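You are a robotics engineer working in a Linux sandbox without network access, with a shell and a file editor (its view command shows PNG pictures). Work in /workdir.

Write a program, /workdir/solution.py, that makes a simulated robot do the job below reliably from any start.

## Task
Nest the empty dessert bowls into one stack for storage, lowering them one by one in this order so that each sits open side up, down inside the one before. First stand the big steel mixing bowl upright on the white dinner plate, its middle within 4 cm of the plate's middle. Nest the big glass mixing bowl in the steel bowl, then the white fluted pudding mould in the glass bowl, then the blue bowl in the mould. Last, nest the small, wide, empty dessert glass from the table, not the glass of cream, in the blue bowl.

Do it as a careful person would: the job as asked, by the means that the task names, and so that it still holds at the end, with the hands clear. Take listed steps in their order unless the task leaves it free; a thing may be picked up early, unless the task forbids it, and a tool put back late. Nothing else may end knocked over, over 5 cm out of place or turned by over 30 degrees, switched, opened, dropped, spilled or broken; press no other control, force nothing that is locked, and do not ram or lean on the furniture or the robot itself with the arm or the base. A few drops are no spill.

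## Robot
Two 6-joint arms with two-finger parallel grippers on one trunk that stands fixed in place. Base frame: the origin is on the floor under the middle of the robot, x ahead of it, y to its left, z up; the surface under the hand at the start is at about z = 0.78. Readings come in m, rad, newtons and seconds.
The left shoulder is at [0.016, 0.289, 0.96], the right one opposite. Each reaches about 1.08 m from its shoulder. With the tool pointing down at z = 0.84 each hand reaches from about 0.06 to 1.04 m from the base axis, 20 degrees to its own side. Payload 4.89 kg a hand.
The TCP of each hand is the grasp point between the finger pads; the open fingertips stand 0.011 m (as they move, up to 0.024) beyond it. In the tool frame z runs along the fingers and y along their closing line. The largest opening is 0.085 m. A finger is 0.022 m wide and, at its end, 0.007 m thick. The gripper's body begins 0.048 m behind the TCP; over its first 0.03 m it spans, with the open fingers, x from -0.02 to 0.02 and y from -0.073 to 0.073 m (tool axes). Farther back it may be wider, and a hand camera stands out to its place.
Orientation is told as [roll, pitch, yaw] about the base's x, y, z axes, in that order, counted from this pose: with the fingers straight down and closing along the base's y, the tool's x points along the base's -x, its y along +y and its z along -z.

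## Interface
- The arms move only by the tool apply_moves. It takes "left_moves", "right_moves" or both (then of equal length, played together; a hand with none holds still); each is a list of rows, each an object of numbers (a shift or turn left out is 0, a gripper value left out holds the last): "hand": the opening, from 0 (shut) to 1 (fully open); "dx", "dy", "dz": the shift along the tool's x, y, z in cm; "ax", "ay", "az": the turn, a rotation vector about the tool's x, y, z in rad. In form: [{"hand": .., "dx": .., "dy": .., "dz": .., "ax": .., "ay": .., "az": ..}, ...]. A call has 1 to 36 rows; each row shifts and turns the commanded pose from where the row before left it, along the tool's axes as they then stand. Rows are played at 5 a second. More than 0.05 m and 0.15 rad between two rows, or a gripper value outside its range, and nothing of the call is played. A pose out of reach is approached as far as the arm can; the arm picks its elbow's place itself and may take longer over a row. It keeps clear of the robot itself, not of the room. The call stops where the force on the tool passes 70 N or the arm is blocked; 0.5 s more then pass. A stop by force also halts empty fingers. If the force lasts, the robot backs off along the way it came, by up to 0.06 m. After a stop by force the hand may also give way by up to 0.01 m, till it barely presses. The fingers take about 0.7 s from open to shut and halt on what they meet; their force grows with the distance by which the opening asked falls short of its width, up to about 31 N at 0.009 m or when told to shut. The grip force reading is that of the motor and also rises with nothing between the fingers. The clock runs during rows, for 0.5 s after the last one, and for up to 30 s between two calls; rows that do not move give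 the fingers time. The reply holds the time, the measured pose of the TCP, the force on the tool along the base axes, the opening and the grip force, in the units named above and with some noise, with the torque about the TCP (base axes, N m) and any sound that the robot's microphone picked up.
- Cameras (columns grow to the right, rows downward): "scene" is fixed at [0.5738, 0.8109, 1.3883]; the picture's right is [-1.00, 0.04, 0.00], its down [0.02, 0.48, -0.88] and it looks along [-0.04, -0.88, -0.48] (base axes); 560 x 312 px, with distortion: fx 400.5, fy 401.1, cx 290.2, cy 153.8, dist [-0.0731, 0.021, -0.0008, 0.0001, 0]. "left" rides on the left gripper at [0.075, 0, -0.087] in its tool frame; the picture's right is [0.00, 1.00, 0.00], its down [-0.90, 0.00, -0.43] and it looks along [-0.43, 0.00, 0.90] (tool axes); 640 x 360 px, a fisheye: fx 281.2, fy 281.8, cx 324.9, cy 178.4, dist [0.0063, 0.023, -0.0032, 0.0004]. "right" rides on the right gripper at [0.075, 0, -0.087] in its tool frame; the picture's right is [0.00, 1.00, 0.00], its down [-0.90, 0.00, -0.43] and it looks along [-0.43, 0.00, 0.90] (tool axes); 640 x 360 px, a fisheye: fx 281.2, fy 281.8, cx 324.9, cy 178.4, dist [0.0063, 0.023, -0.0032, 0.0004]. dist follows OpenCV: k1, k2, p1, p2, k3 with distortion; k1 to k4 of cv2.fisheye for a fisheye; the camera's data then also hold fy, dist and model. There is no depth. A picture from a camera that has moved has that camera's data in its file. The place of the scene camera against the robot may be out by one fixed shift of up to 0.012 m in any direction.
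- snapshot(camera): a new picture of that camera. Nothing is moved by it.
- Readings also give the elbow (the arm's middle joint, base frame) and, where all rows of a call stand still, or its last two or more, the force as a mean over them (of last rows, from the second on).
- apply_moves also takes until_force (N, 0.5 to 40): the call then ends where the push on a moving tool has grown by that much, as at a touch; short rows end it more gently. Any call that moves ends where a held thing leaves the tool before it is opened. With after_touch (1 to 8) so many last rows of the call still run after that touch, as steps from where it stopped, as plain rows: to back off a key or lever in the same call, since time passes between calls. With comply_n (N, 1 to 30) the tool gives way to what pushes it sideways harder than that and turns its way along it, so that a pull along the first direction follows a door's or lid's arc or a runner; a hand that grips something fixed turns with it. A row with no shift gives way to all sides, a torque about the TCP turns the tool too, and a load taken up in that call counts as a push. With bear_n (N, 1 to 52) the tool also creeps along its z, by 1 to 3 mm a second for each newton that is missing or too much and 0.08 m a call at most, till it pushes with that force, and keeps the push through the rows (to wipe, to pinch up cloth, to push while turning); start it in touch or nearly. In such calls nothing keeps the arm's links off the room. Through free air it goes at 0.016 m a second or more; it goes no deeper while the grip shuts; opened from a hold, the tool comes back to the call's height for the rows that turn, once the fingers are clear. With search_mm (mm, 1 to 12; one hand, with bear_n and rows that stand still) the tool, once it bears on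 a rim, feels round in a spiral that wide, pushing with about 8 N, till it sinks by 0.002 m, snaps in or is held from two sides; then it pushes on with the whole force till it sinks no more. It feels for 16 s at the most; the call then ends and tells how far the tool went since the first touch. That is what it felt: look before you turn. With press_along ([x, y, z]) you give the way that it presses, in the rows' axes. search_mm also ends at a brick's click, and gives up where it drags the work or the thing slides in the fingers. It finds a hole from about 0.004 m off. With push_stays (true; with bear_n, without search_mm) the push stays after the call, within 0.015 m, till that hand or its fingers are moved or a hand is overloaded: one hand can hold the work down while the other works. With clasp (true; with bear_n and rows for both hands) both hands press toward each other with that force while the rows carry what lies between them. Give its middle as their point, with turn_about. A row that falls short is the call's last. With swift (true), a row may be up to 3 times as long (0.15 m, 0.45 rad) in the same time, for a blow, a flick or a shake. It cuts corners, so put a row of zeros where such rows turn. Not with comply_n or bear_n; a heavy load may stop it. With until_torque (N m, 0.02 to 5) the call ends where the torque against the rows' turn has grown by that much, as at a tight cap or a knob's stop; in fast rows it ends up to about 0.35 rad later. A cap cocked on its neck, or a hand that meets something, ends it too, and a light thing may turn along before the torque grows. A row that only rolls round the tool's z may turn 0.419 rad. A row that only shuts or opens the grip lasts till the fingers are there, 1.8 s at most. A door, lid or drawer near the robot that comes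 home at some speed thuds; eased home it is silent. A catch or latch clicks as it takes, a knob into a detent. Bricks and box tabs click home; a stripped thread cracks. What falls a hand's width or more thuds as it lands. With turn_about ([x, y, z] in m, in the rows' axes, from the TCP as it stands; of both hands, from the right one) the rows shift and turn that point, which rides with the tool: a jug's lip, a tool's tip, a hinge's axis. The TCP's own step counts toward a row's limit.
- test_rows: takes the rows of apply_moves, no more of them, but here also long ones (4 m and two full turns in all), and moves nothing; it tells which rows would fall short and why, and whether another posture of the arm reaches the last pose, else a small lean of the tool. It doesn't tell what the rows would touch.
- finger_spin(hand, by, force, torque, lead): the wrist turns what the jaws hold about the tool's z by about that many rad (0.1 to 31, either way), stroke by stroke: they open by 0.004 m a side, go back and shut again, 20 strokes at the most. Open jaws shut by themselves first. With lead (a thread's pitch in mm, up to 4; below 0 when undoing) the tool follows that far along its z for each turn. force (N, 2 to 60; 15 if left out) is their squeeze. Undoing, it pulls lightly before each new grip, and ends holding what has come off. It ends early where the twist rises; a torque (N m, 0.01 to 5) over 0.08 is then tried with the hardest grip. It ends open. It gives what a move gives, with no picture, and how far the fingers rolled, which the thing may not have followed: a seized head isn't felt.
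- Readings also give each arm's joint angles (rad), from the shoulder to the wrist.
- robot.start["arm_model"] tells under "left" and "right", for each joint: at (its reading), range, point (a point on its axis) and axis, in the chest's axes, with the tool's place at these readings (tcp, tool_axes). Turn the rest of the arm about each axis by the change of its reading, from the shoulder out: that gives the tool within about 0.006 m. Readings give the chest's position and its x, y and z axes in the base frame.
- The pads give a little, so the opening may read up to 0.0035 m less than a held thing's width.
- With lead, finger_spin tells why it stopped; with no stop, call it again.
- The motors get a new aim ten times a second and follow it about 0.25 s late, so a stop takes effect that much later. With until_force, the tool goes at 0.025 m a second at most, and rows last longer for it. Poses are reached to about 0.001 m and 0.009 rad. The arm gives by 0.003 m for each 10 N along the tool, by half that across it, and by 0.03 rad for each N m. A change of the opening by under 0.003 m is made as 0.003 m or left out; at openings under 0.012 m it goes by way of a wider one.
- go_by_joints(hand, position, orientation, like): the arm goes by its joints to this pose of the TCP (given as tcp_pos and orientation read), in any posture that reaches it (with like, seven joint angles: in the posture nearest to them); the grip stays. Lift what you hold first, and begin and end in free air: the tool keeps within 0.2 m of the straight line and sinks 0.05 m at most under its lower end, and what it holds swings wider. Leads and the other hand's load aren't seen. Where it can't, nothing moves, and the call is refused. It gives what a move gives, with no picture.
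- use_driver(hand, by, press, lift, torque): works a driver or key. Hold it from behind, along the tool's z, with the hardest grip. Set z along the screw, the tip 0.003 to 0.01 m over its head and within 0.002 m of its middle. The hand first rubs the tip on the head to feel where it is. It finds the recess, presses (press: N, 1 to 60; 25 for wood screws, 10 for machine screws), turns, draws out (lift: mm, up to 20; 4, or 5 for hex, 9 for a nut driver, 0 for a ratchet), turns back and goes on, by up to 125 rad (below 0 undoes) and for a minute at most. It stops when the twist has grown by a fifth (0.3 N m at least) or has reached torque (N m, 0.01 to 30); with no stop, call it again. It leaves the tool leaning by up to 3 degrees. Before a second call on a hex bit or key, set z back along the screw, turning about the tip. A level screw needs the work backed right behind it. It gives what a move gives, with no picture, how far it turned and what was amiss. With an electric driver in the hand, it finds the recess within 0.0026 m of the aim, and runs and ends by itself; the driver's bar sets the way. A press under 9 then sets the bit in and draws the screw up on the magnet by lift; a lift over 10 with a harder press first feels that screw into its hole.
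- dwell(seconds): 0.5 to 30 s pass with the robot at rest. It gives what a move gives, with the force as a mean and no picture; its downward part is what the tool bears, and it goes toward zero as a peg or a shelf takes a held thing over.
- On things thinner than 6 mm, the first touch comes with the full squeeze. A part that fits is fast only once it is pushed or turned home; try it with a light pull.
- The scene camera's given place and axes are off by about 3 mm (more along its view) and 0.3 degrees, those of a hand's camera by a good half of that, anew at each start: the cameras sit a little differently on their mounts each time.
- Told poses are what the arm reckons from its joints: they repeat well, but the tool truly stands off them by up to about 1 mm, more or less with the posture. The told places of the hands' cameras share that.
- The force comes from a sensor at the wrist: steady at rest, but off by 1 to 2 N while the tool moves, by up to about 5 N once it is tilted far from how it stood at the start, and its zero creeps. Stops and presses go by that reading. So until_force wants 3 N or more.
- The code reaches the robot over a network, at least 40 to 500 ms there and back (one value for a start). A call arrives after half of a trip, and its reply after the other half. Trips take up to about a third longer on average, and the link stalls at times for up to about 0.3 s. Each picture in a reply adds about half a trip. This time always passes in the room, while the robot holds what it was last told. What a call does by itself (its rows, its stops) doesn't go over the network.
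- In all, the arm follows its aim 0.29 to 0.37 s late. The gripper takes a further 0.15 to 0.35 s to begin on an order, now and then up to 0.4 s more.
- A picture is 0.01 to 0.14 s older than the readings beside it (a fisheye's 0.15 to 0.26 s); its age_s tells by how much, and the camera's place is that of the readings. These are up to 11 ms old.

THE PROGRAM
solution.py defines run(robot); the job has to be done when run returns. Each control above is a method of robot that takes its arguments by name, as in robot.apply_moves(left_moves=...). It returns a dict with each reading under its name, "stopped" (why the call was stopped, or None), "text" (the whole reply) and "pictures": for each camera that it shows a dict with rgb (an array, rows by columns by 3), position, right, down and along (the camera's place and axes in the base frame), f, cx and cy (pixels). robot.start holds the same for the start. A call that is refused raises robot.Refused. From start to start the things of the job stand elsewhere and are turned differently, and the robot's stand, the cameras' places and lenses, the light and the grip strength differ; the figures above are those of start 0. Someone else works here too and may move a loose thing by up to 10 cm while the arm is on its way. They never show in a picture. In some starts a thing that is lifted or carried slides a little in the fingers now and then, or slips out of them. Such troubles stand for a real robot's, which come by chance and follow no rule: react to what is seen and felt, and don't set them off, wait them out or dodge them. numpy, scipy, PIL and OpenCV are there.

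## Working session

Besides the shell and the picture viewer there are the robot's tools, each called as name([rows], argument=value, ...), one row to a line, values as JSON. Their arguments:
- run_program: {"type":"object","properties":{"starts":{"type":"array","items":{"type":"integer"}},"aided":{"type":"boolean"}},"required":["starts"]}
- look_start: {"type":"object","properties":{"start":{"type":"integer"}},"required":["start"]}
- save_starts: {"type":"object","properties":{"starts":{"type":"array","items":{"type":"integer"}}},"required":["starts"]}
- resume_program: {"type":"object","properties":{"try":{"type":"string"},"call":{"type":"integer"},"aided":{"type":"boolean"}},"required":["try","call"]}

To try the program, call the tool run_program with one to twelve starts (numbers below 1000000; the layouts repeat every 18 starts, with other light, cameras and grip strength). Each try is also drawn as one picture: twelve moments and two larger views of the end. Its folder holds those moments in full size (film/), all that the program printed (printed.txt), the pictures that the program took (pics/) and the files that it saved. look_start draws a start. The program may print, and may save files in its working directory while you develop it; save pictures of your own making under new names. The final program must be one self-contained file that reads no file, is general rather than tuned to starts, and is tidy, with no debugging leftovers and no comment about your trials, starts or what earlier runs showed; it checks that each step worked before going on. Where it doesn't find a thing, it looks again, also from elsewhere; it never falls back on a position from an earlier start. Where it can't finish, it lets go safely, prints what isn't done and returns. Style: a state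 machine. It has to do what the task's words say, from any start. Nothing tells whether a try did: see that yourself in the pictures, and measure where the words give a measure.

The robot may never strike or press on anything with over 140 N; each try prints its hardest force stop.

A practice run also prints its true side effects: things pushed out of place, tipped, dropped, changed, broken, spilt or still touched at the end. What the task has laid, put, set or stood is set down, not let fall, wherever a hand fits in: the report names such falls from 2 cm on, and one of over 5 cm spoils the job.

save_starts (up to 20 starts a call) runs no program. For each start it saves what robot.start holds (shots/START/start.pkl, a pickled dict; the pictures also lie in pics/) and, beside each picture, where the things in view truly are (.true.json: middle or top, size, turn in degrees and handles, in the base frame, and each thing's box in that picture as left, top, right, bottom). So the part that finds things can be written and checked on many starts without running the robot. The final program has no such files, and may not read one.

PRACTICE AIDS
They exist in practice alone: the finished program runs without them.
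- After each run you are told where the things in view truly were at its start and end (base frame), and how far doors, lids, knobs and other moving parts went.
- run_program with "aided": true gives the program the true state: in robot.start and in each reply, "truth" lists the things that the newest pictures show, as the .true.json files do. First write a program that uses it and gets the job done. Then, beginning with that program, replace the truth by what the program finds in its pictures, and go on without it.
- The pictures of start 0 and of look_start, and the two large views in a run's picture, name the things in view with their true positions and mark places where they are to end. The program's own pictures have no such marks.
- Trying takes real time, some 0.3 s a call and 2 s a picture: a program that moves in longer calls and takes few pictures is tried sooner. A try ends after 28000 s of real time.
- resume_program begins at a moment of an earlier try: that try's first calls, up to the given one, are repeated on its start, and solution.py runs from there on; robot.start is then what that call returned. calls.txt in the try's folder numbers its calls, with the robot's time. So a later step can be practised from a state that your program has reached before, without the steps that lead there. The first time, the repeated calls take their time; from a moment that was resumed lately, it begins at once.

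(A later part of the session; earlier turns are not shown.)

```bash
cd /workdir && ls && ls src dev runs && wc -l src/* && cat src/p0_head* src/p1_vision*
```

```text
dev
dump.py
pics
runs
shots
solution.py
src
start0
dev:
build.sh
cam.py
dig.py
edges.py
ex1.py
ex2.py
ex3.py
ex4.py
ex5.py
ex6.py
grip.py
hooks.py
ld.py
lib0.py
log.sh
prof.py
prof2.py
prof3.py
room.py
t1.py
t2.py
t3.py

runs:
002_start6
003_start14
004_start14
005_start14
006_start14
007_start11
007_start5
007_start6
007_start8
008_start5
009_start0
009_start12
009_start13
009_start6
009_start7
009_start8
010_start0
011_start8
012_start12
012_start5
012_start6
012_start7
013_start1
013_start10
013_start11
013_start13
013_start14
013_start15
013_start16
013_start17
013_start2
013_start3
013_start4
013_start9

src:
p0_head.py
p1_vision.py
p2_arm.py
p3_plan.py
p4_job.py
   82 src/p0_head.py
  291 src/p1_vision.py
  181 src/p2_arm.py
  181 src/p3_plan.py
  389 src/p4_job.py
 1124 total
"""Nest the dessert bowls into one stack on the dinner plate.

Every vessel is a body of revolution of known size, so it is found by its rim:
a circle that is searched for, and then fitted, in the hand camera's pictures.
The right hand pinches a vessel by its wall, carries it over the stack and sets
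it down with the gripped side raised, so that the outer finger is never caught
between two walls. A state machine drives the steps and checks each one.
"""
from collections import Counter
from copy import copy
from dataclasses import dataclass, replace
from enum import Enum, auto

import cv2
import numpy as np
from scipy.spatial.transform import Rotation

UP = np.array([0.0, 0.0, 1.0])
TABLE_Z = 0.78


@dataclass(frozen=True)
class Kind:
    """The shape and look of a thing (m)."""
    name: str
    radius: float
    height: float
    foot: float              # radius of what it stands on
    edges: tuple             # radius and height of the outer and the inner edge that its rim shows
    colour: str              # of its inside, seen from above
    flutes: int = 0
    flute_depth: float = 0.0


PLATE = Kind("dinner plate", 0.135, 0.025, 0.090, ((0.1342, 0.023), (0.1342, 0.023)), "white")
STEEL = Kind("steel mixing bowl", 0.130, 0.125, 0.050, ((0.130, 0.123), (0.123, 0.119)), "grey")
GLASS = Kind("glass mixing bowl", 0.116, 0.101, 0.060, ((0.119, 0.0965), (0.1145, 0.0975)), "clear")
MOULD = Kind("fluted pudding mould", 0.090, 0.080, 0.058, ((0.0895, 0.078), (0.081, 0.077)), "white", 8, 0.008)
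BLUE = Kind("blue bowl", 0.067, 0.061, 0.036, ((0.0675, 0.058), (0.066, 0.060)), "blue")
DESSERT = Kind("dessert glass", 0.045, 0.063, 0.026, ((0.0447, 0.059), (0.0425, 0.061)), "clear")
CREAM = Kind("drinking glass", 0.040, 0.092, 0.036, ((0.0395, 0.092), (0.0375, 0.092)), "white")
BLENDER = Kind("blender base", 0.057, 0.155, 0.100, ((0.056, 0.154), (0.051, 0.154)), "white")
KINDS = (PLATE, STEEL, BLUE, MOULD, GLASS, BLENDER, CREAM, DESSERT)   # plainest first


def unit(v):
    return v / np.linalg.norm(v, axis=-1, keepdims=True)


def turn(rotvec):
    return Rotation.from_rotvec(rotvec).as_matrix()


def level_direction(angle):
    return np.stack([np.cos(angle), np.sin(angle), np.zeros_like(angle)], -1)


def gap(a, b):
    """Distance between two points, seen from above."""
    return np.linalg.norm(np.asarray(a)[..., :2] - np.asarray(b)[..., :2], axis=-1)


def gripper_boxes(width):
    """Boxes (x, y and z spans in the tool frame) that enclose the gripper."""
    half = width / 2
    tip = 0.024 - 0.013 * (width / 0.085) ** 2
    knuckle = 0.062 + 0.13 * width
    boxes = [((-0.038, 0.038), (-0.042, 0.042), (-0.150, -0.075)),
             ((-0.020, 0.020), (-0.035, 0.035), (-0.075, -0.048))]
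    for side in (-1, 1):
        for x, inner, outer, back, front in (
                (0.011, half, half + 0.013, tip - 0.040, tip),
                (0.016, half, half + 0.034, tip - 0.056, tip - 0.040),
                (0.020, half / 2, (half + 0.034 + knuckle) / 2, tip - 0.072, tip - 0.056),
                (0.020, 0.0, knuckle, -0.090, tip - 0.072)):
            boxes.append(((-x, x), (side * inner, side * outer), (back, front)))
    return boxes


def box_points(box, count=2):
    return np.stack(np.meshgrid(*(np.linspace(*span, count) for span in box)), -1).reshape(-1, 3)


# ---------------------------------------------------------------- vision

class View:
    """One picture with its camera, turned into a field of edge directions."""

    def __init__(self, picture, tool=None):
        self.lens = picture
        self.told_position = self.position = np.asarray(picture["position"], float)
        self.told_axes = self.axes = np.column_stack([picture[k] for k in ("right", "down", "along")])
        self.rgb = cv2.GaussianBlur(picture["rgb"].astype(np.float32), (0, 0), 0.8)
        clear = self._clear_pixels(tool)
        gx, gy = (cv2.Sobel(self.rgb, cv2.CV_32F, *order, scale=0.125) for order in ((1, 0), (0, 1)))
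        xx, yy, xy = (gx * gx).mean(2), (gy * gy).mean(2), (gx * gy).mean(2)
        strength = np.sqrt(xx + yy) + 1e-6
        grain = 1.0 + 2.0 * np.median(strength[clear > 0])
        strongest = cv2.dilate(strength, np.ones((5, 5), np.uint8))
        weight = clear / (strength * (strongest + grain))
        edges = np.dstack([(xx - yy) * weight, 2 * xy * weight])      # doubled angle, length 0..1
        self.fine = np.dstack([edges, clear])
        self.coarse = np.dstack([1.5 * cv2.GaussianBlur(edges, (0, 0), 2.0), clear])
        self.wood = self._wood_colour(clear)

    def _wood_colour(self, clear):
        """Brightness and warmth of the wooden top: the warmest part of the picture."""
        rgb = self.rgb[::4, ::4][clear[::4, ::4] > 0]
        warmth = (rgb[:, 0] - rgb[:, 2]) / (rgb.sum(1) + 1)
        wooden = warmth >= np.quantile(warmth, 0.7)
        return np.median(rgb[wooden].mean(1)), max(np.median(warmth[wooden]), 0.08)

    def _clear_pixels(self, tool):
        """1 where the picture shows the room, 0 on the own fingers and the lens's border."""
        rows, columns = self.rgb.shape[:2]
        clear = np.zeros((rows, columns), np.uint8)
        clear[2:-2, 2:-2] = 1
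        if tool is not None:
            v, u = np.mgrid[:rows, :columns]
            clear[np.hypot(u - self.lens["cx"], v - self.lens["cy"]) > 0.485 * columns] = 0
            position, axes, width = tool
            clear[self._covered([position + box_points(box, 3) @ axes.T for box in gripper_boxes(width)])] = 0
        return clear.astype(np.float32)

    def _covered(self, bodies):
        """The pixels that convex bodies, each given by points on it, cover."""
        covered = np.zeros(self.rgb.shape[:2], np.uint8)
        for points in bodies:
            pixels = np.clip(np.round(self.project(points)), -3000, 3000).astype(np.int32)
            cv2.fillConvexPoly(covered, cv2.convexHull(pixels), 1)
        return cv2.dilate(covered, np.ones((11, 11), np.uint8)) > 0

    def without(self, points):
        """This view with a convex body blanked out, for seeking what lies behind it."""
        view, shown = copy(self), ~self._covered([points])[..., None]
        view.fine, view.coarse = self.fine * shown, self.coarse * shown
        return view

    def remount(self, mount):
        """Correct the camera's place by a shift and a turn, both in its own axes."""
        self.position = self.told_position + self.told_axes @ mount[:3]
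        self.axes = self.told_axes @ turn(mount[3:])

    def project(self, points):
        x, y, z = np.moveaxis((points - self.position) @ self.axes, -1, 0)
        k = self.lens["dist"]
        if self.lens["model"] == "fisheye":
            off_axis = np.hypot(x, y) + 1e-9
            angle = np.arctan2(off_axis, z)
            a2 = angle * angle
            scale = angle * (1 + a2 * (k[0] + a2 * (k[1] + a2 * (k[2] + a2 * k[3])))) / off_axis
            u, v = x * scale, y * scale
        else:
            a, b = (np.clip(c / np.maximum(z, 1e-3), -1.5, 1.5) for c in (x, y))
            r2 = a * a + b * b
            scale = 1 + r2 * (k[0] + r2 * (k[1] + r2 * k[4]))
            u = a * scale + 2 * k[2] * a * b + k[3] * (r2 + 2 * a * a)
            v = b * scale + 2 * k[3] * a * b + k[2] * (r2 + 2 * b * b)
        return np.stack([self.lens["cx"] + self.lens["f"] * u, self.lens["cy"] + self.lens["fy"] * v], -1)

    @staticmethod
    def sample(image, pixels):
        where = pixels.reshape(-1, pixels.shape[-2], 2).astype(np.float32)
        return cv2.remap(image, where, None, cv2.INTER_LINEAR).reshape(*pixels.shape[:-1], -1)

    def follow(self, loops, coarse=False):
        """For each point of closed curves: how well an edge runs along there, and whether it is in view."""
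        pixels = self.project(loops)
        du, dv = np.moveaxis(np.roll(pixels, -1, -2) - np.roll(pixels, 1, -2), -1, 0)
        c, s, clear = np.moveaxis(self.sample(self.coarse if coarse else self.fine, pixels), -1, 0)
        return (c * (dv * dv - du * du) - 2 * s * du * dv) / (du * du + dv * dv + 1e-9), clear

    def ring_map(self, kind, grid):
        """Edge support and visible share of a level rim centred on each point of a square grid."""
        pixels = self.project(grid)
        c, s, clear = np.moveaxis(self.sample(self.coarse, pixels), -1, 0)
        across = level_direction(np.arctan2(s, c) / 2)[..., :2]
        on_table = [(np.gradient(pixels, axis=a) * across).sum(-1) for a in (0, 1)]
        doubled, size = 2 * np.arctan2(on_table[1], on_table[0]), np.hypot(c, s)
        pitch = grid[1, 0, 0] - grid[0, 0, 0]
        reach = int(kind.radius / pitch) + 3
        x, y = np.mgrid[-reach:reach + 1, -reach:reach + 1] * pitch
        (outer, _), (inner, _) = kind.edges
        middle = (outer + inner - kind.flute_depth * 0.7) / 2
        ring = np.exp(-0.5 * ((np.hypot(x, y) - middle) / (0.002 + (outer - middle) / 2)) ** 2)
        ring /= ring.sum()

        def sweep(image, kernel):
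            return cv2.filter2D(image.astype(np.float32), -1, kernel, borderType=cv2.BORDER_CONSTANT)

        bearing = 2 * np.arctan2(y, x)
        return (sweep(size * np.cos(doubled), ring * np.cos(bearing))
                + sweep(size * np.sin(doubled), ring * np.sin(bearing))), sweep(clear, ring)


@dataclass
class Rim:
    """A vessel's rim in the room; the third of its axes points out of the opening."""
    kind: Kind
    centre: np.ndarray
    axes: np.ndarray
    support: float = 0.0     # share of its visible length that lies on an edge
    seen: float = 0.0        # visible share of its length, in the best view

    @property
    def tilt(self):
        return float(np.degrees(np.arccos(np.clip(self.axes[2, 2], -1, 1))))

    @property
    def base(self):
        return self.centre - self.kind.height * self.axes[:, 2]

    @property
    def middle(self):
        return (self.centre + self.base) / 2

    def sure(self, least_seen=0.3):
        return self.seen > least_seen and self.support > 0.65


def rim_loops(kind, centres, axes, count=96):
    """Outer and inner edge of the rim for a batch of poses: (pose, edge, point, xyz)."""
    angle = (np.arange(count) + 0.5) * 2 * np.pi / count
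    dent = kind.flute_depth * (1 - np.abs(np.cos(kind.flutes * angle / 2)))
    local = np.array([(radius - dent)[:, None] * level_direction(angle) + (height - kind.height) * UP
                      for radius, height in kind.edges])
    return centres[:, None, None] + local[None] @ np.swapaxes(axes, 1, 2)[:, None]


def rim_scores(views, kind, centres, axes, coarse):
    loops = rim_loops(kind, centres, axes, 48 if coarse else 96)
    total, seen = 0.0, 0.0
    for view in views:
        along, clear = view.follow(loops, coarse)
        total = total + (along.mean(2) @ [0.65, 0.35])
        seen = seen + clear.mean((1, 2))
    return total / (seen + 0.15)


def rate(views, rim):
    """Fill in how much of a rim is in view and how much of that lies on an edge."""
    loops = rim_loops(rim.kind, rim.centre[None], rim.axes[None])[0]
    band = np.concatenate([rim.centre + (loops - rim.centre) * (1 + d / rim.kind.radius) for d in (-0.001, 0, 0.001)])
    looks = [view.follow(band) for view in views]
    on_edge = sum(((along.max(0) > 0.35) * clear.min(0)).mean() for along, clear in looks)
    seen = [clear.min(0).mean() for _, clear in looks]
    rim.support, rim.seen = float(on_edge / (sum(seen) + 0.03)), float(max(seen))
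    return rim


def fit_rim(views, start, shift, swing=(0.0, 0.0, 0.0), spin=0.04, pivot=None, frame=np.eye(3)):
    """Move a rim to where the pictures' edges are, by a shrinking random search.

    shift and swing are the likely errors of `start`, along and about the axes
    of `frame`; it swings about `pivot`. A fluted rim also turns on its own
    axis, by about `spin`.
    """
    kind = start.kind
    pivot = start.centre if pivot is None else pivot
    spread = np.array([*shift, *swing, spin if kind.flutes else 0.0])
    free = int(np.count_nonzero(spread))

    def poses(steps):
        x = steps * spread
        swung = turn(x[:, 3:6] @ frame.T)
        return (pivot + x[:, :3] @ frame.T + swung @ (start.centre - pivot),
                swung @ start.axes @ turn(x[:, 6:] * UP))

    rng = np.random.default_rng(0)
    batch = 30 * free + 20
    elite = np.zeros((1, 7))
    schedule = [(True, 6, None), (True, 2, 0.6), (True, 1, 0.5)] + [(False, 1, 0.5)] * (2 + free)
    for coarse, batches, blur in schedule:
        steps = rng.normal(size=(batch * batches, 7)) * (spread > 0)
        if blur:
            scatter = np.cov(elite.T) + 1e-5 * np.eye(7)
            steps = elite[rng.integers(len(elite), size=len(steps))] + blur * steps @ np.linalg.cholesky(scatter).T
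            steps = np.vstack([elite, steps * (spread > 0)])
        score = rim_scores(views, kind, *poses(steps), coarse) - 0.005 * (steps[:, :6] ** 2).sum(1)
        elite = steps[np.argsort(-score)[:batch // 6]]
    centre, axes = poses(elite[:1])
    return rate(views, Rim(kind, centre[0], axes[0]))


def best_fit(views, rims):
    return max(rims, key=lambda rim: rim_scores(views, rim.kind, rim.centre[None], rim.axes[None], False)[0])


def fit_held(view, pose, held):
    """Refit a pinched rim, which may have slid or swung between the pads; the search widens if need be."""
    rims = []
    for looseness in (1.0, 2.5, 5.0):
        rims.append(fit_rim([view], pose.carry(held), looseness * np.array([0.002, 0.001, 0.003]),
                            looseness * np.array([0.06, 0.05, 0.04]), 0.02,
                            pose.position + 0.012 * pose.axes[:, 2], pose.axes))
        if len(rims) > 1 and best_fit([view], rims).support > 0.85:
            break
    return best_fit([view], rims)


def colour_at(views, points):
    """Median brightness and warmth (red less blue) at points of the room, per view that shows them."""
    colours = []
    for view in views:
        pixels = view.project(points)[None]
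        rgb = view.sample(view.rgb, pixels)[0][view.sample(view.fine, pixels)[0, :, 2] > 0.5]
        shown = len(rgb) > 0.4 * len(points)
        colours.append([np.median(rgb.mean(1)), np.median((rgb[:, 0] - rgb[:, 2]) / (rgb.sum(1) + 1))]
                       if shown else [np.nan, np.nan])
    return np.array(colours)


def looks_like(views, rim):
    """Whether the inside of a rim has its kind's colour, judged against the wooden top."""
    angle = np.arange(60) * 2.4
    disc = level_direction(angle) * np.sqrt(np.linspace(0, 1, 60))[:, None]
    inside = colour_at(views, rim.centre - 0.015 * UP + 0.6 * rim.kind.radius * disc @ rim.axes.T)
    wood = np.array([view.wood for view in views])
    shown = ~np.isnan(inside[:, 0])
    if not shown.any():
        return False
    bright, warm = np.median(inside[shown] / wood[shown], axis=0)
    return {"white": bright > 0.95 and -0.8 < warm < 0.6,
            "grey": bright < 1.0 and -0.8 < warm < 0.6,
            "blue": warm < -0.6,
            "clear": 0.5 < bright < 1.6 and warm > 0.45}[rim.kind.colour]


def find_upright(views, kind, taken, around=(0.72, -0.1), span=0.56, floor=TABLE_Z):
    """The best rim of this kind that stands upright at height `floor`, clear of the rims `taken`; or None."""
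    pitch = 0.003
    ticks = np.arange(-span - kind.radius, span + kind.radius, pitch)
    grid = np.stack(np.broadcast_arrays(around[0] + ticks[:, None], around[1] + ticks[None],
                                        floor + kind.edges[0][1]), -1)
    support, seen = np.sum([view.ring_map(kind, grid) for view in views], axis=0)
    score = support / (seen + 0.5)
    score[np.abs(grid[..., :2] - around[:2]).max(-1) > span] = 0
    for other in taken:
        score[gap(grid, other.centre) < 0.7 * (other.kind.radius + kind.radius)] = 0
    found = []
    for _ in range(4):
        peak = grid[np.unravel_index(np.argmax(score), score.shape)]
        score[gap(grid, peak) < 0.03] = 0
        guess = Rim(kind, np.array([*peak[:2], floor + kind.height]), np.eye(3))
        rim = fit_rim(views, guess, (0.003, 0.003, 0.0), spin=0.2)
        if rim.sure(0.45) and looks_like(views, rim):
            found.append(rim)
            if rim.support > 0.85:
                break
    return max(found, key=lambda r: r.support, default=None)


def calibrate(views, rims):
    """The camera's shift and turn on its mount, from level rims seen with the hand turned various ways."""
    rows, values = [], []
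    for index, rim in enumerate(rims):
        for view in views:
            own = fit_rim([view], rim, (0.003, 0.003, 0.0))
            if own.seen < 0.75 or own.support < 0.8:
                continue
            ray = own.centre - view.position
            onto_level = np.eye(3)[:2] - np.outer(ray[:2] / ray[2], UP)
            row = np.zeros((2, 6 + 2 * len(rims)))
            row[:, :3] = -onto_level @ view.axes
            row[:, 3:6] = -onto_level @ np.cross(view.axes.T, ray).T
            row[:, 6 + 2 * index:8 + 2 * index] = np.eye(2)
            noise = 0.002 * ray @ ray / abs(ray[2])
            rows.append(row / noise)
            values.append((own.centre - rim.centre)[:2] / noise)
    rows.append(np.diag(1 / np.array([0.002] * 3 + [0.003] * 3 + [0.01] * 2 * len(rims))))
    values.append(np.zeros(6 + 2 * len(rims)))
    return np.linalg.lstsq(np.vstack(rows), np.concatenate(values), rcond=None)[0][:6]
```

```bash
cd /workdir && cat src/p2_arm* src/p3_plan*
```

```text
# ---------------------------------------------------------------- the arm

DOWN = np.diag([-1.0, 1.0, -1.0])        # the tool's axes at orientation zero
FULL_OPENING = 0.085


@dataclass
class Pose:
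    position: np.ndarray
    axes: np.ndarray

    @staticmethod
    def pointing_down(position, yaw=0.0, lean=(0.0, 0.0)):
        return Pose(np.array(position, float), turn(yaw * UP) @ turn([*lean, 0.0]) @ DOWN)

    @property
    def angles(self):
        """Yaw, and the lean from straight down as a level rotation vector that turns with the yaw."""
        lean = np.cross(-UP, self.axes[:, 2])
        lean *= np.arccos(np.clip(-self.axes[2, 2], -1, 1)) / (np.linalg.norm(lean) + 1e-12)
        upright = turn(-lean) @ self.axes @ DOWN
        return np.array([np.arctan2(upright[1, 0], upright[0, 0]), *(lean @ upright)[:2]])

    def shifted(self, by):
        return Pose(self.position + by, self.axes)

    def backed(self, distance):
        return self.shifted(-distance * self.axes[:, 2])

    def backed_to(self, z):
        """Drawn back along the fingers up to a height."""
        return self.backed(max(0.0, (self.position[2] - z) / self.axes[2, 2]))

    def at_height(self, z):
        return self.shifted((z - self.position[2]) * UP)

    def toward(self, goal, shares):
        """Poses on the way to a goal; yaw and lean change apart, so that what is held stays level."""
        start, swing = self.angles, goal.angles - self.angles
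        return [Pose.pointing_down(self.position + share * (goal.position - self.position),
                                   start[0] + share * swing[0], start[1:] + share * swing[1:]) for share in shares]

    def carry(self, rim):
        """A rim given in this pose's frame, in the room."""
        return Rim(rim.kind, self.position + self.axes @ rim.centre, self.axes @ rim.axes, rim.support, rim.seen)

    def hold(self, rim):
        """A rim given in the room, in this pose's frame."""
        return Rim(rim.kind, (rim.centre - self.position) @ self.axes, self.axes.T @ rim.axes, rim.support, rim.seen)


class Arm:
    """One arm: its readings, its reach, and moves between poses."""

    def __init__(self, robot, side):
        self.robot, self.side, self.reading = robot, side, robot.start
        model = robot.start["arm_model"][side]
        chest = np.array(robot.start["chest position"])
        self.joints = [i for i, (low, high) in enumerate(model["range"]) if high > low]
        self.rest, self.limits, self.joint_axes = (np.array(model[k])[self.joints] for k in ("at", "range", "axis"))
        self.joint_points = np.array(model["point"])[self.joints] + chest
        self.rest_tool = Pose(np.array(model["tcp"]) + chest, np.array(model["tool_axes"]).T)
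        self.aim = self.pose

    def _read(self, name):
        return np.array(self.reading[f"{self.side}_{name}"], float)

    @property
    def pose(self):
        return Pose(self._read("tcp_pos"), Rotation.from_euler("xyz", self._read("orientation")).as_matrix() @ DOWN)

    @property
    def width(self):
        return float(self._read("gripper_width"))

    @property
    def emptied(self):
        """Whether shut fingers have lost what they held."""
        return self.width < 0.0015 or "left the tool" in (self.reading["stopped"] or "")

    @property
    def upward_force(self):
        return float(self._read("contact_force")[2])

    def _forward(self, angles):
        """Tool pose, joint points and joint axes for a batch of joint angles."""
        spin, offset = np.tile(np.eye(3), (len(angles), 1, 1)), np.zeros((len(angles), 3))
        points, axes = [], []
        for point, axis, angle in zip(self.joint_points, self.joint_axes, (angles - self.rest).T):
            points.append(spin @ point + offset)
            axes.append(spin @ axis)
            spin = spin @ turn(angle[:, None] * axis)
            offset = points[-1] - spin @ point
        return (spin @ self.rest_tool.position + offset, spin @ self.rest_tool.axes,
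                np.stack(points, 1), np.stack(axes, 1))

    def reach(self, poses):
        """For each pose: the elbow's bend (0 if out of reach) and the points of the joints."""
        positions, wanted = np.array([p.position for p in poses]), np.array([p.axes for p in poses])
        angles = np.tile(self.rest, (len(poses), 1))
        for _ in range(25):
            position, tool, points, axes = self._forward(angles)
            error = np.hstack([positions - position,
                               0.3 * Rotation.from_matrix(wanted @ np.swapaxes(tool, 1, 2)).as_rotvec()])
            effect = np.concatenate([np.cross(axes, position[:, None] - points), 0.3 * axes], 2)
            step = np.linalg.solve(effect @ np.swapaxes(effect, 1, 2) + 1e-5 * np.eye(6),
                                   effect @ error[..., None])[..., 0]
            step /= np.maximum(1.0, np.abs(step).max(1, keepdims=True) / 0.4)
            angles = np.clip(angles + step, self.limits[:, 0] + 0.1, self.limits[:, 1] - 0.1)
        return angles[:, 2] * (np.linalg.norm(error, axis=1) < 0.001), points

    def within_reach(self, pose):
        """The pose itself, or the nearest one toward the shoulder that is reached at ease."""
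        inward = unit((self.joint_points[0] - pose.position) * [1, 1, 0])
        options = [pose.shifted(inward * d) for d in np.arange(0, 0.3, 0.01)]
        return options[int(np.argmax(self.reach(options)[0] > 0.4))]

    @staticmethod
    def _row(here, there):
        values = [*(there.position - here.position) @ here.axes * 100,
                  *Rotation.from_matrix(here.axes.T @ there.axes).as_rotvec()]
        return dict(zip(("dx", "dy", "dz", "ax", "ay", "az"), map(float, values)))

    def can_follow(self, waypoints):
        """Ask the robot whether the arm gets through these poses, clear of its own body."""
        rows = [self._row(here, there) for here, there in zip([self.aim, *waypoints], waypoints)]
        return "fall short" not in self.robot.test_rows(**{f"{self.side}_moves": rows})["text"]

    def _rows(self, waypoints, speed):
        """Rows through the waypoints, eased in and out of each."""
        rows, here = [], self.aim
        for goal in waypoints:
            length = max(np.linalg.norm(goal.position - here.position) / (speed / 5),
                         np.linalg.norm(goal.angles - here.angles) / min(0.13, speed), 0.01)
            count = np.arange(int(np.ceil(length)) + (2 if length > 1 else 0))
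            steps = np.minimum(np.minimum(count + 1, count[::-1] + 1), 3)
            for there in here.toward(goal, np.cumsum(steps) / steps.sum()):
                rows.append(self._row(here, there))
                here = there
        return rows

    def _play(self, rows, goal, touch=None):
        """Play rows; True if the hand got to the goal without a stop."""
        options = {"until_force": touch} if touch else {}
        for first in range(0, len(rows), 36):
            self.reading = self.robot.apply_moves(**{f"{self.side}_moves": rows[first:first + 36]}, **options)
            if self.reading["stopped"]:
                break
        pose = self.pose
        arrived = (not self.reading["stopped"] and np.linalg.norm(pose.position - goal.position) < 0.005
                   and np.abs(pose.axes - goal.axes).max() < 0.05)
        self.aim = goal if arrived else pose
        return arrived

    def move(self, *waypoints, speed=0.22, width=None):
        rows = self._rows(waypoints, speed) + [{}, {}]
        if width is not None:
            rows[0]["hand"] = width / FULL_OPENING
        return self._play(rows, waypoints[-1])

    def feel(self, goal, touch, speed=0.025):
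        """Move slowly; True if the goal was reached without meeting a push of `touch` newtons."""
        return self._play(self._rows([goal], speed), goal, touch)

    def set_width(self, width):
        self._play([{"hand": width / FULL_OPENING}, {}, {}], self.aim)

    def open_toward(self, goal, width):
        """Open the fingers to `width` in step with a short move."""
        step = {name: value / 3 for name, value in self._row(self.aim, goal).items()}
        openings = np.linspace(self.width, width, 4)[1:] / FULL_OPENING
        self._play([{**step, "hand": float(min(1.0, opening))} for opening in openings] + [{}, {}], goal)

    def look(self, mount):
        picture = self.robot.snapshot(camera=self.side)["pictures"][self.side]
        pose = self.pose
        view = View(picture, (pose.position, pose.axes, self.width))
        view.remount(mount)
        return view


# ---------------------------------------------------------------- grips and room

@dataclass(frozen=True)
class Handling:
    """How a vessel is pinched and how it is set into its host (m, degrees, N)."""
    kind: Kind
    host: Kind
    wall: float              # radius of the middle of the wall at the rim
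    slope: float             # of the wall there, from the vertical
    depth: float             # of the fingertips below the rim
    thickness: float         # the opening that the pinched wall gives
    weight: float
    tilt: float              # the gripped side is raised by this much when it is set down ...
    pivot: float             # ... about the point this high on its axis
    seat: float              # height of its foot over the host's foot once nested

    @property
    def touch(self):
        """The push that tells it has been set down."""
        return 3.0 + 0.25 * self.weight


ORDER = (Handling(STEEL, PLATE, 0.126, 13, 0.042, 0.0158, 3.3, 0, 0.00, 0.006),
         Handling(GLASS, STEEL, 0.1135, 16, 0.035, 0.0050, 8.5, 16, 0.11, 0.015),
         Handling(MOULD, GLASS, 0.085, 13, 0.035, 0.0120, 8.8, 14, 0.03, 0.009),
         Handling(BLUE, MOULD, 0.065, 21, 0.018, 0.0043, 1.3, 14, 0.06, 0.006),
         Handling(DESSERT, BLUE, 0.043, 11, 0.021, 0.0050, 1.6, 5, 0.00, 0.004))

PAD_REACH = 0.024            # shut fingertips beyond the TCP
GRIP_OPENING = 0.024         # play around the wall before the pinch
TRAVEL_Z = 1.03              # the empty hand passes over everything on the counter
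TRIAL_LIFT = 0.025           # the grip is checked at this height before the vessel travels
CARRY_ROOM = 0.03
MAX_YAW = 2.0
SILL_Y, SILL_Z = -0.555, (0.885, 0.93)   # the window sill juts out over the counter's right end
WALL_Y = -0.605
CAMERA_BOX = ((0.035, 0.095), (-0.02, 0.02), (-0.12, -0.075))


def grip_pose(handling, rim, bearing, side, extra_lean=0.0):
    """The pinch of the wall at a bearing; side tells whether the tool's y points out (1) or in (-1)."""
    axis = rim.axes[:, 2]
    out = level_direction(bearing)
    out = unit(out - axis * (out @ axis))
    lean = np.radians(handling.slope + extra_lean)
    z = -np.cos(lean) * axis - np.sin(lean) * out
    y = side * (np.cos(lean) * out - np.sin(lean) * axis)
    edge = rim.centre + handling.wall * out + 0.001 * axis
    return Pose(edge + (handling.depth - PAD_REACH) * z, np.column_stack([np.cross(y, z), y, z]))


def gripper_points(width):
    return np.vstack([box_points(box, 3) for box in gripper_boxes(width) + [CAMERA_BOX]])


def outer_radius(kind, height):
    swell = np.clip(height / kind.height, 0, 1) ** 0.55
    return np.maximum(kind.foot, kind.foot + (kind.radius + 0.002 - kind.foot) * swell)


def shell_points(rim):
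    """Points on the outside of a vessel."""
    heights = np.linspace(0, rim.kind.height, 5)
    rings = outer_radius(rim.kind, heights)[:, None, None] * level_direction(np.arange(24) * np.pi / 12)
    return rim.base + (rings + heights[:, None, None] * UP).reshape(-1, 3) @ rim.axes.T


def clearance(points, rims):
    """Least distance (below zero: overlap) of each set of points from the things and the window side."""
    y, z = points[..., 1], points[..., 2]
    room = np.minimum(y - WALL_Y, np.maximum(y - SILL_Y, np.maximum(SILL_Z[0] - z, z - SILL_Z[1])))
    for rim in rims:
        height = (points - rim.base) @ rim.axes[:, 2]
        off_axis = np.linalg.norm(points - rim.base - height[..., None] * rim.axes[:, 2], axis=-1)
        room = np.minimum(room, np.maximum(off_axis - outer_radius(rim.kind, height), height - rim.kind.height))
    return room.min(-1)


def placed(poses, points):
    """Tool-frame points at each of the poses."""
    return np.array([pose.position + points @ pose.axes.T for pose in poses])


def posture_cost(arm, poses):
    """Grows as the arm gets stretched, folded, twisted or near the wall; infinite out of reach."""
    bend, joints = arm.reach(poses)
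    yaw = np.abs([pose.angles[0] for pose in poses])
    near_wall = np.maximum(0, WALL_Y + 0.09 - joints[:, 2:, 1].min(1))
    cost = 4 * np.maximum(0, 0.6 - bend) + 4 * np.maximum(0, bend - 2.2) + 0.1 * yaw ** 2 + 100 * near_wall
    return np.where((bend > 0) & (yaw < MAX_YAW), cost, np.inf)


def cheapest(cost, count=10):
    return [index for index in np.argsort(cost)[:count] if np.isfinite(cost[index])]


def plan_grip(arm, handling, rim, others, shunned):
    """The bearing, side and extra lean of the best pinch of a rim, or None."""
    leans = (0.0, 6.0, 12.0) if handling.weight < 2 else (0.0,)
    count = rim.kind.flutes or 36                                    # a fluted wall: on the crest of a flute
    around = np.arctan2(rim.axes[1, 0], rim.axes[0, 0]) + np.arange(count) * 2 * np.pi / count
    options = [(bearing, side, lean) for bearing in around for side in (1, -1) for lean in leans]
    grips = [grip_pose(handling, rim, *option) for option in options]
    above = [grip.backed_to(TRAVEL_Z) for grip in grips]
    hand = gripper_points(handling.thickness + GRIP_OPENING)
    room = np.min([clearance(placed([grip.backed(d) for grip in grips], hand), others)
                   for d in (0.0, 0.03, 0.06)], axis=0)
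    bearings, _, leans = np.array(options).T
    toward_shoulder = unit((arm.joint_points[0] - rim.centre) * [1, 1, 0])
    cost = (np.maximum(posture_cost(arm, grips), posture_cost(arm, above))
            + 40 * np.maximum(0, 0.035 - room) + 400 * np.maximum(0, 0.012 - room) + 0.06 * leans
            - 0.25 * level_direction(bearings) @ toward_shoulder
            + 4 * level_direction(bearings) @ rim.axes[:, 2])        # a leaning vessel: by its high side
    for bearing in shunned:
        cost += 0.5 * (np.cos(bearings - bearing) > 0.95)
    cost[room < -0.005] = np.inf
    for index in cheapest(cost):
        if arm.can_follow([above[index], grips[index]]):
            return options[index]
    return None


def plan_aside(arm, held, others):
    """The level shift that frees a pinched vessel of anything that overhangs or crowds its way up."""
    start = arm.aim
    others = [rim for rim in others if gap(rim.centre, start.carry(held).centre) > rim.kind.radius]
    points = np.vstack([shell_points(held), gripper_points(arm.width)])
    asides = [np.zeros(3)] + [distance * level_direction(bearing) for distance in (0.025, 0.05, 0.075, 0.1)
                              for bearing in np.arange(12) * np.pi / 6]
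    cost = posture_cost(arm, [start.shifted(aside + 0.1 * UP) for aside in asides])
    for index, aside in enumerate(asides):
        way = [start.shifted(share * aside + TRIAL_LIFT * UP) for share in (0.5, 1.0)]
        way += [start.shifted(aside + rise * UP) for rise in np.linspace(0, 0.16, 9)]
        tight = np.maximum(0, 0.012 - clearance(placed(way, points), others))
        cost[index] += 300 * tight.max() + 100 * tight.mean() + 20 * np.linalg.norm(aside)
    return asides[int(np.argmin(cost))]


def holding_pose(held, base, bearing, tilt=0.0, pivot=0.0):
    """The tool's pose that holds a vessel over `base` with its gripped side at `bearing`, raised by `tilt`."""
    axis, out = held.axes[:, 2], unit(rim_at_fingers(held) - held.centre)
    in_hand = np.column_stack([out, np.cross(axis, out), axis])
    axes = turn(bearing * UP) @ turn([0.0, -np.radians(tilt), 0.0]) @ in_hand.T
    return Pose(base + pivot * UP - axes @ (held.base + pivot * axis), axes)


def rim_at_fingers(held):
    """The point of a held rim that lies between the fingers, in the tool's frame."""
    axis = held.axes[:, 2]
    return held.centre + held.kind.radius * unit(-held.centre + axis * (held.centre @ axis))


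def gripped_bearing(pose, held):
    out = -pose.axes @ held.centre
    return float(np.arctan2(out[1], out[0]))


def plan_carry(arm, handling, held, base, others):
    """The bearing to set a held vessel down at `base` with, and the lowest clear way there; or None."""
    start = arm.aim
    bearings = gripped_bearing(start, held) + np.radians(np.arange(-120, 121, 10.0))
    goals = [holding_pose(held, base, bearing, handling.tilt, handling.pivot) for bearing in bearings]
    cost = posture_cost(arm, goals) + 0.2 * np.abs([goal.angles[0] - start.angles[0] for goal in goals])
    points = np.vstack([shell_points(held), gripper_points(arm.width)])
    for index in cheapest(cost):
        goal = goals[index]
        level = holding_pose(held, base, bearings[index], min(handling.tilt, start.carry(held).tilt), handling.pivot)
        for height in np.arange(max(start.position[2], goal.position[2] + 0.04), 1.2, 0.01):
            first, last = arm.within_reach(start.at_height(height)), level.at_height(height)
            if clearance(placed(first.toward(last, np.linspace(0.1, 1, 19)), points), others).min() > CARRY_ROOM:
                break
        if arm.can_follow([first, *first.toward(last, (0.5, 1.0)), goal]):
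            return bearings[index], (first, last)
    return None


def viewpoint(target, yaw, height, sideways=0.0):
    """The upright tool pose from which the hand camera, `height` above a target, has it in clear view."""
    offset = (0.075 - 0.3 * height) * level_direction(yaw) + sideways * level_direction(yaw + np.pi / 2)
    return Pose.pointing_down(target + offset + (height - 0.087) * UP, yaw)
```

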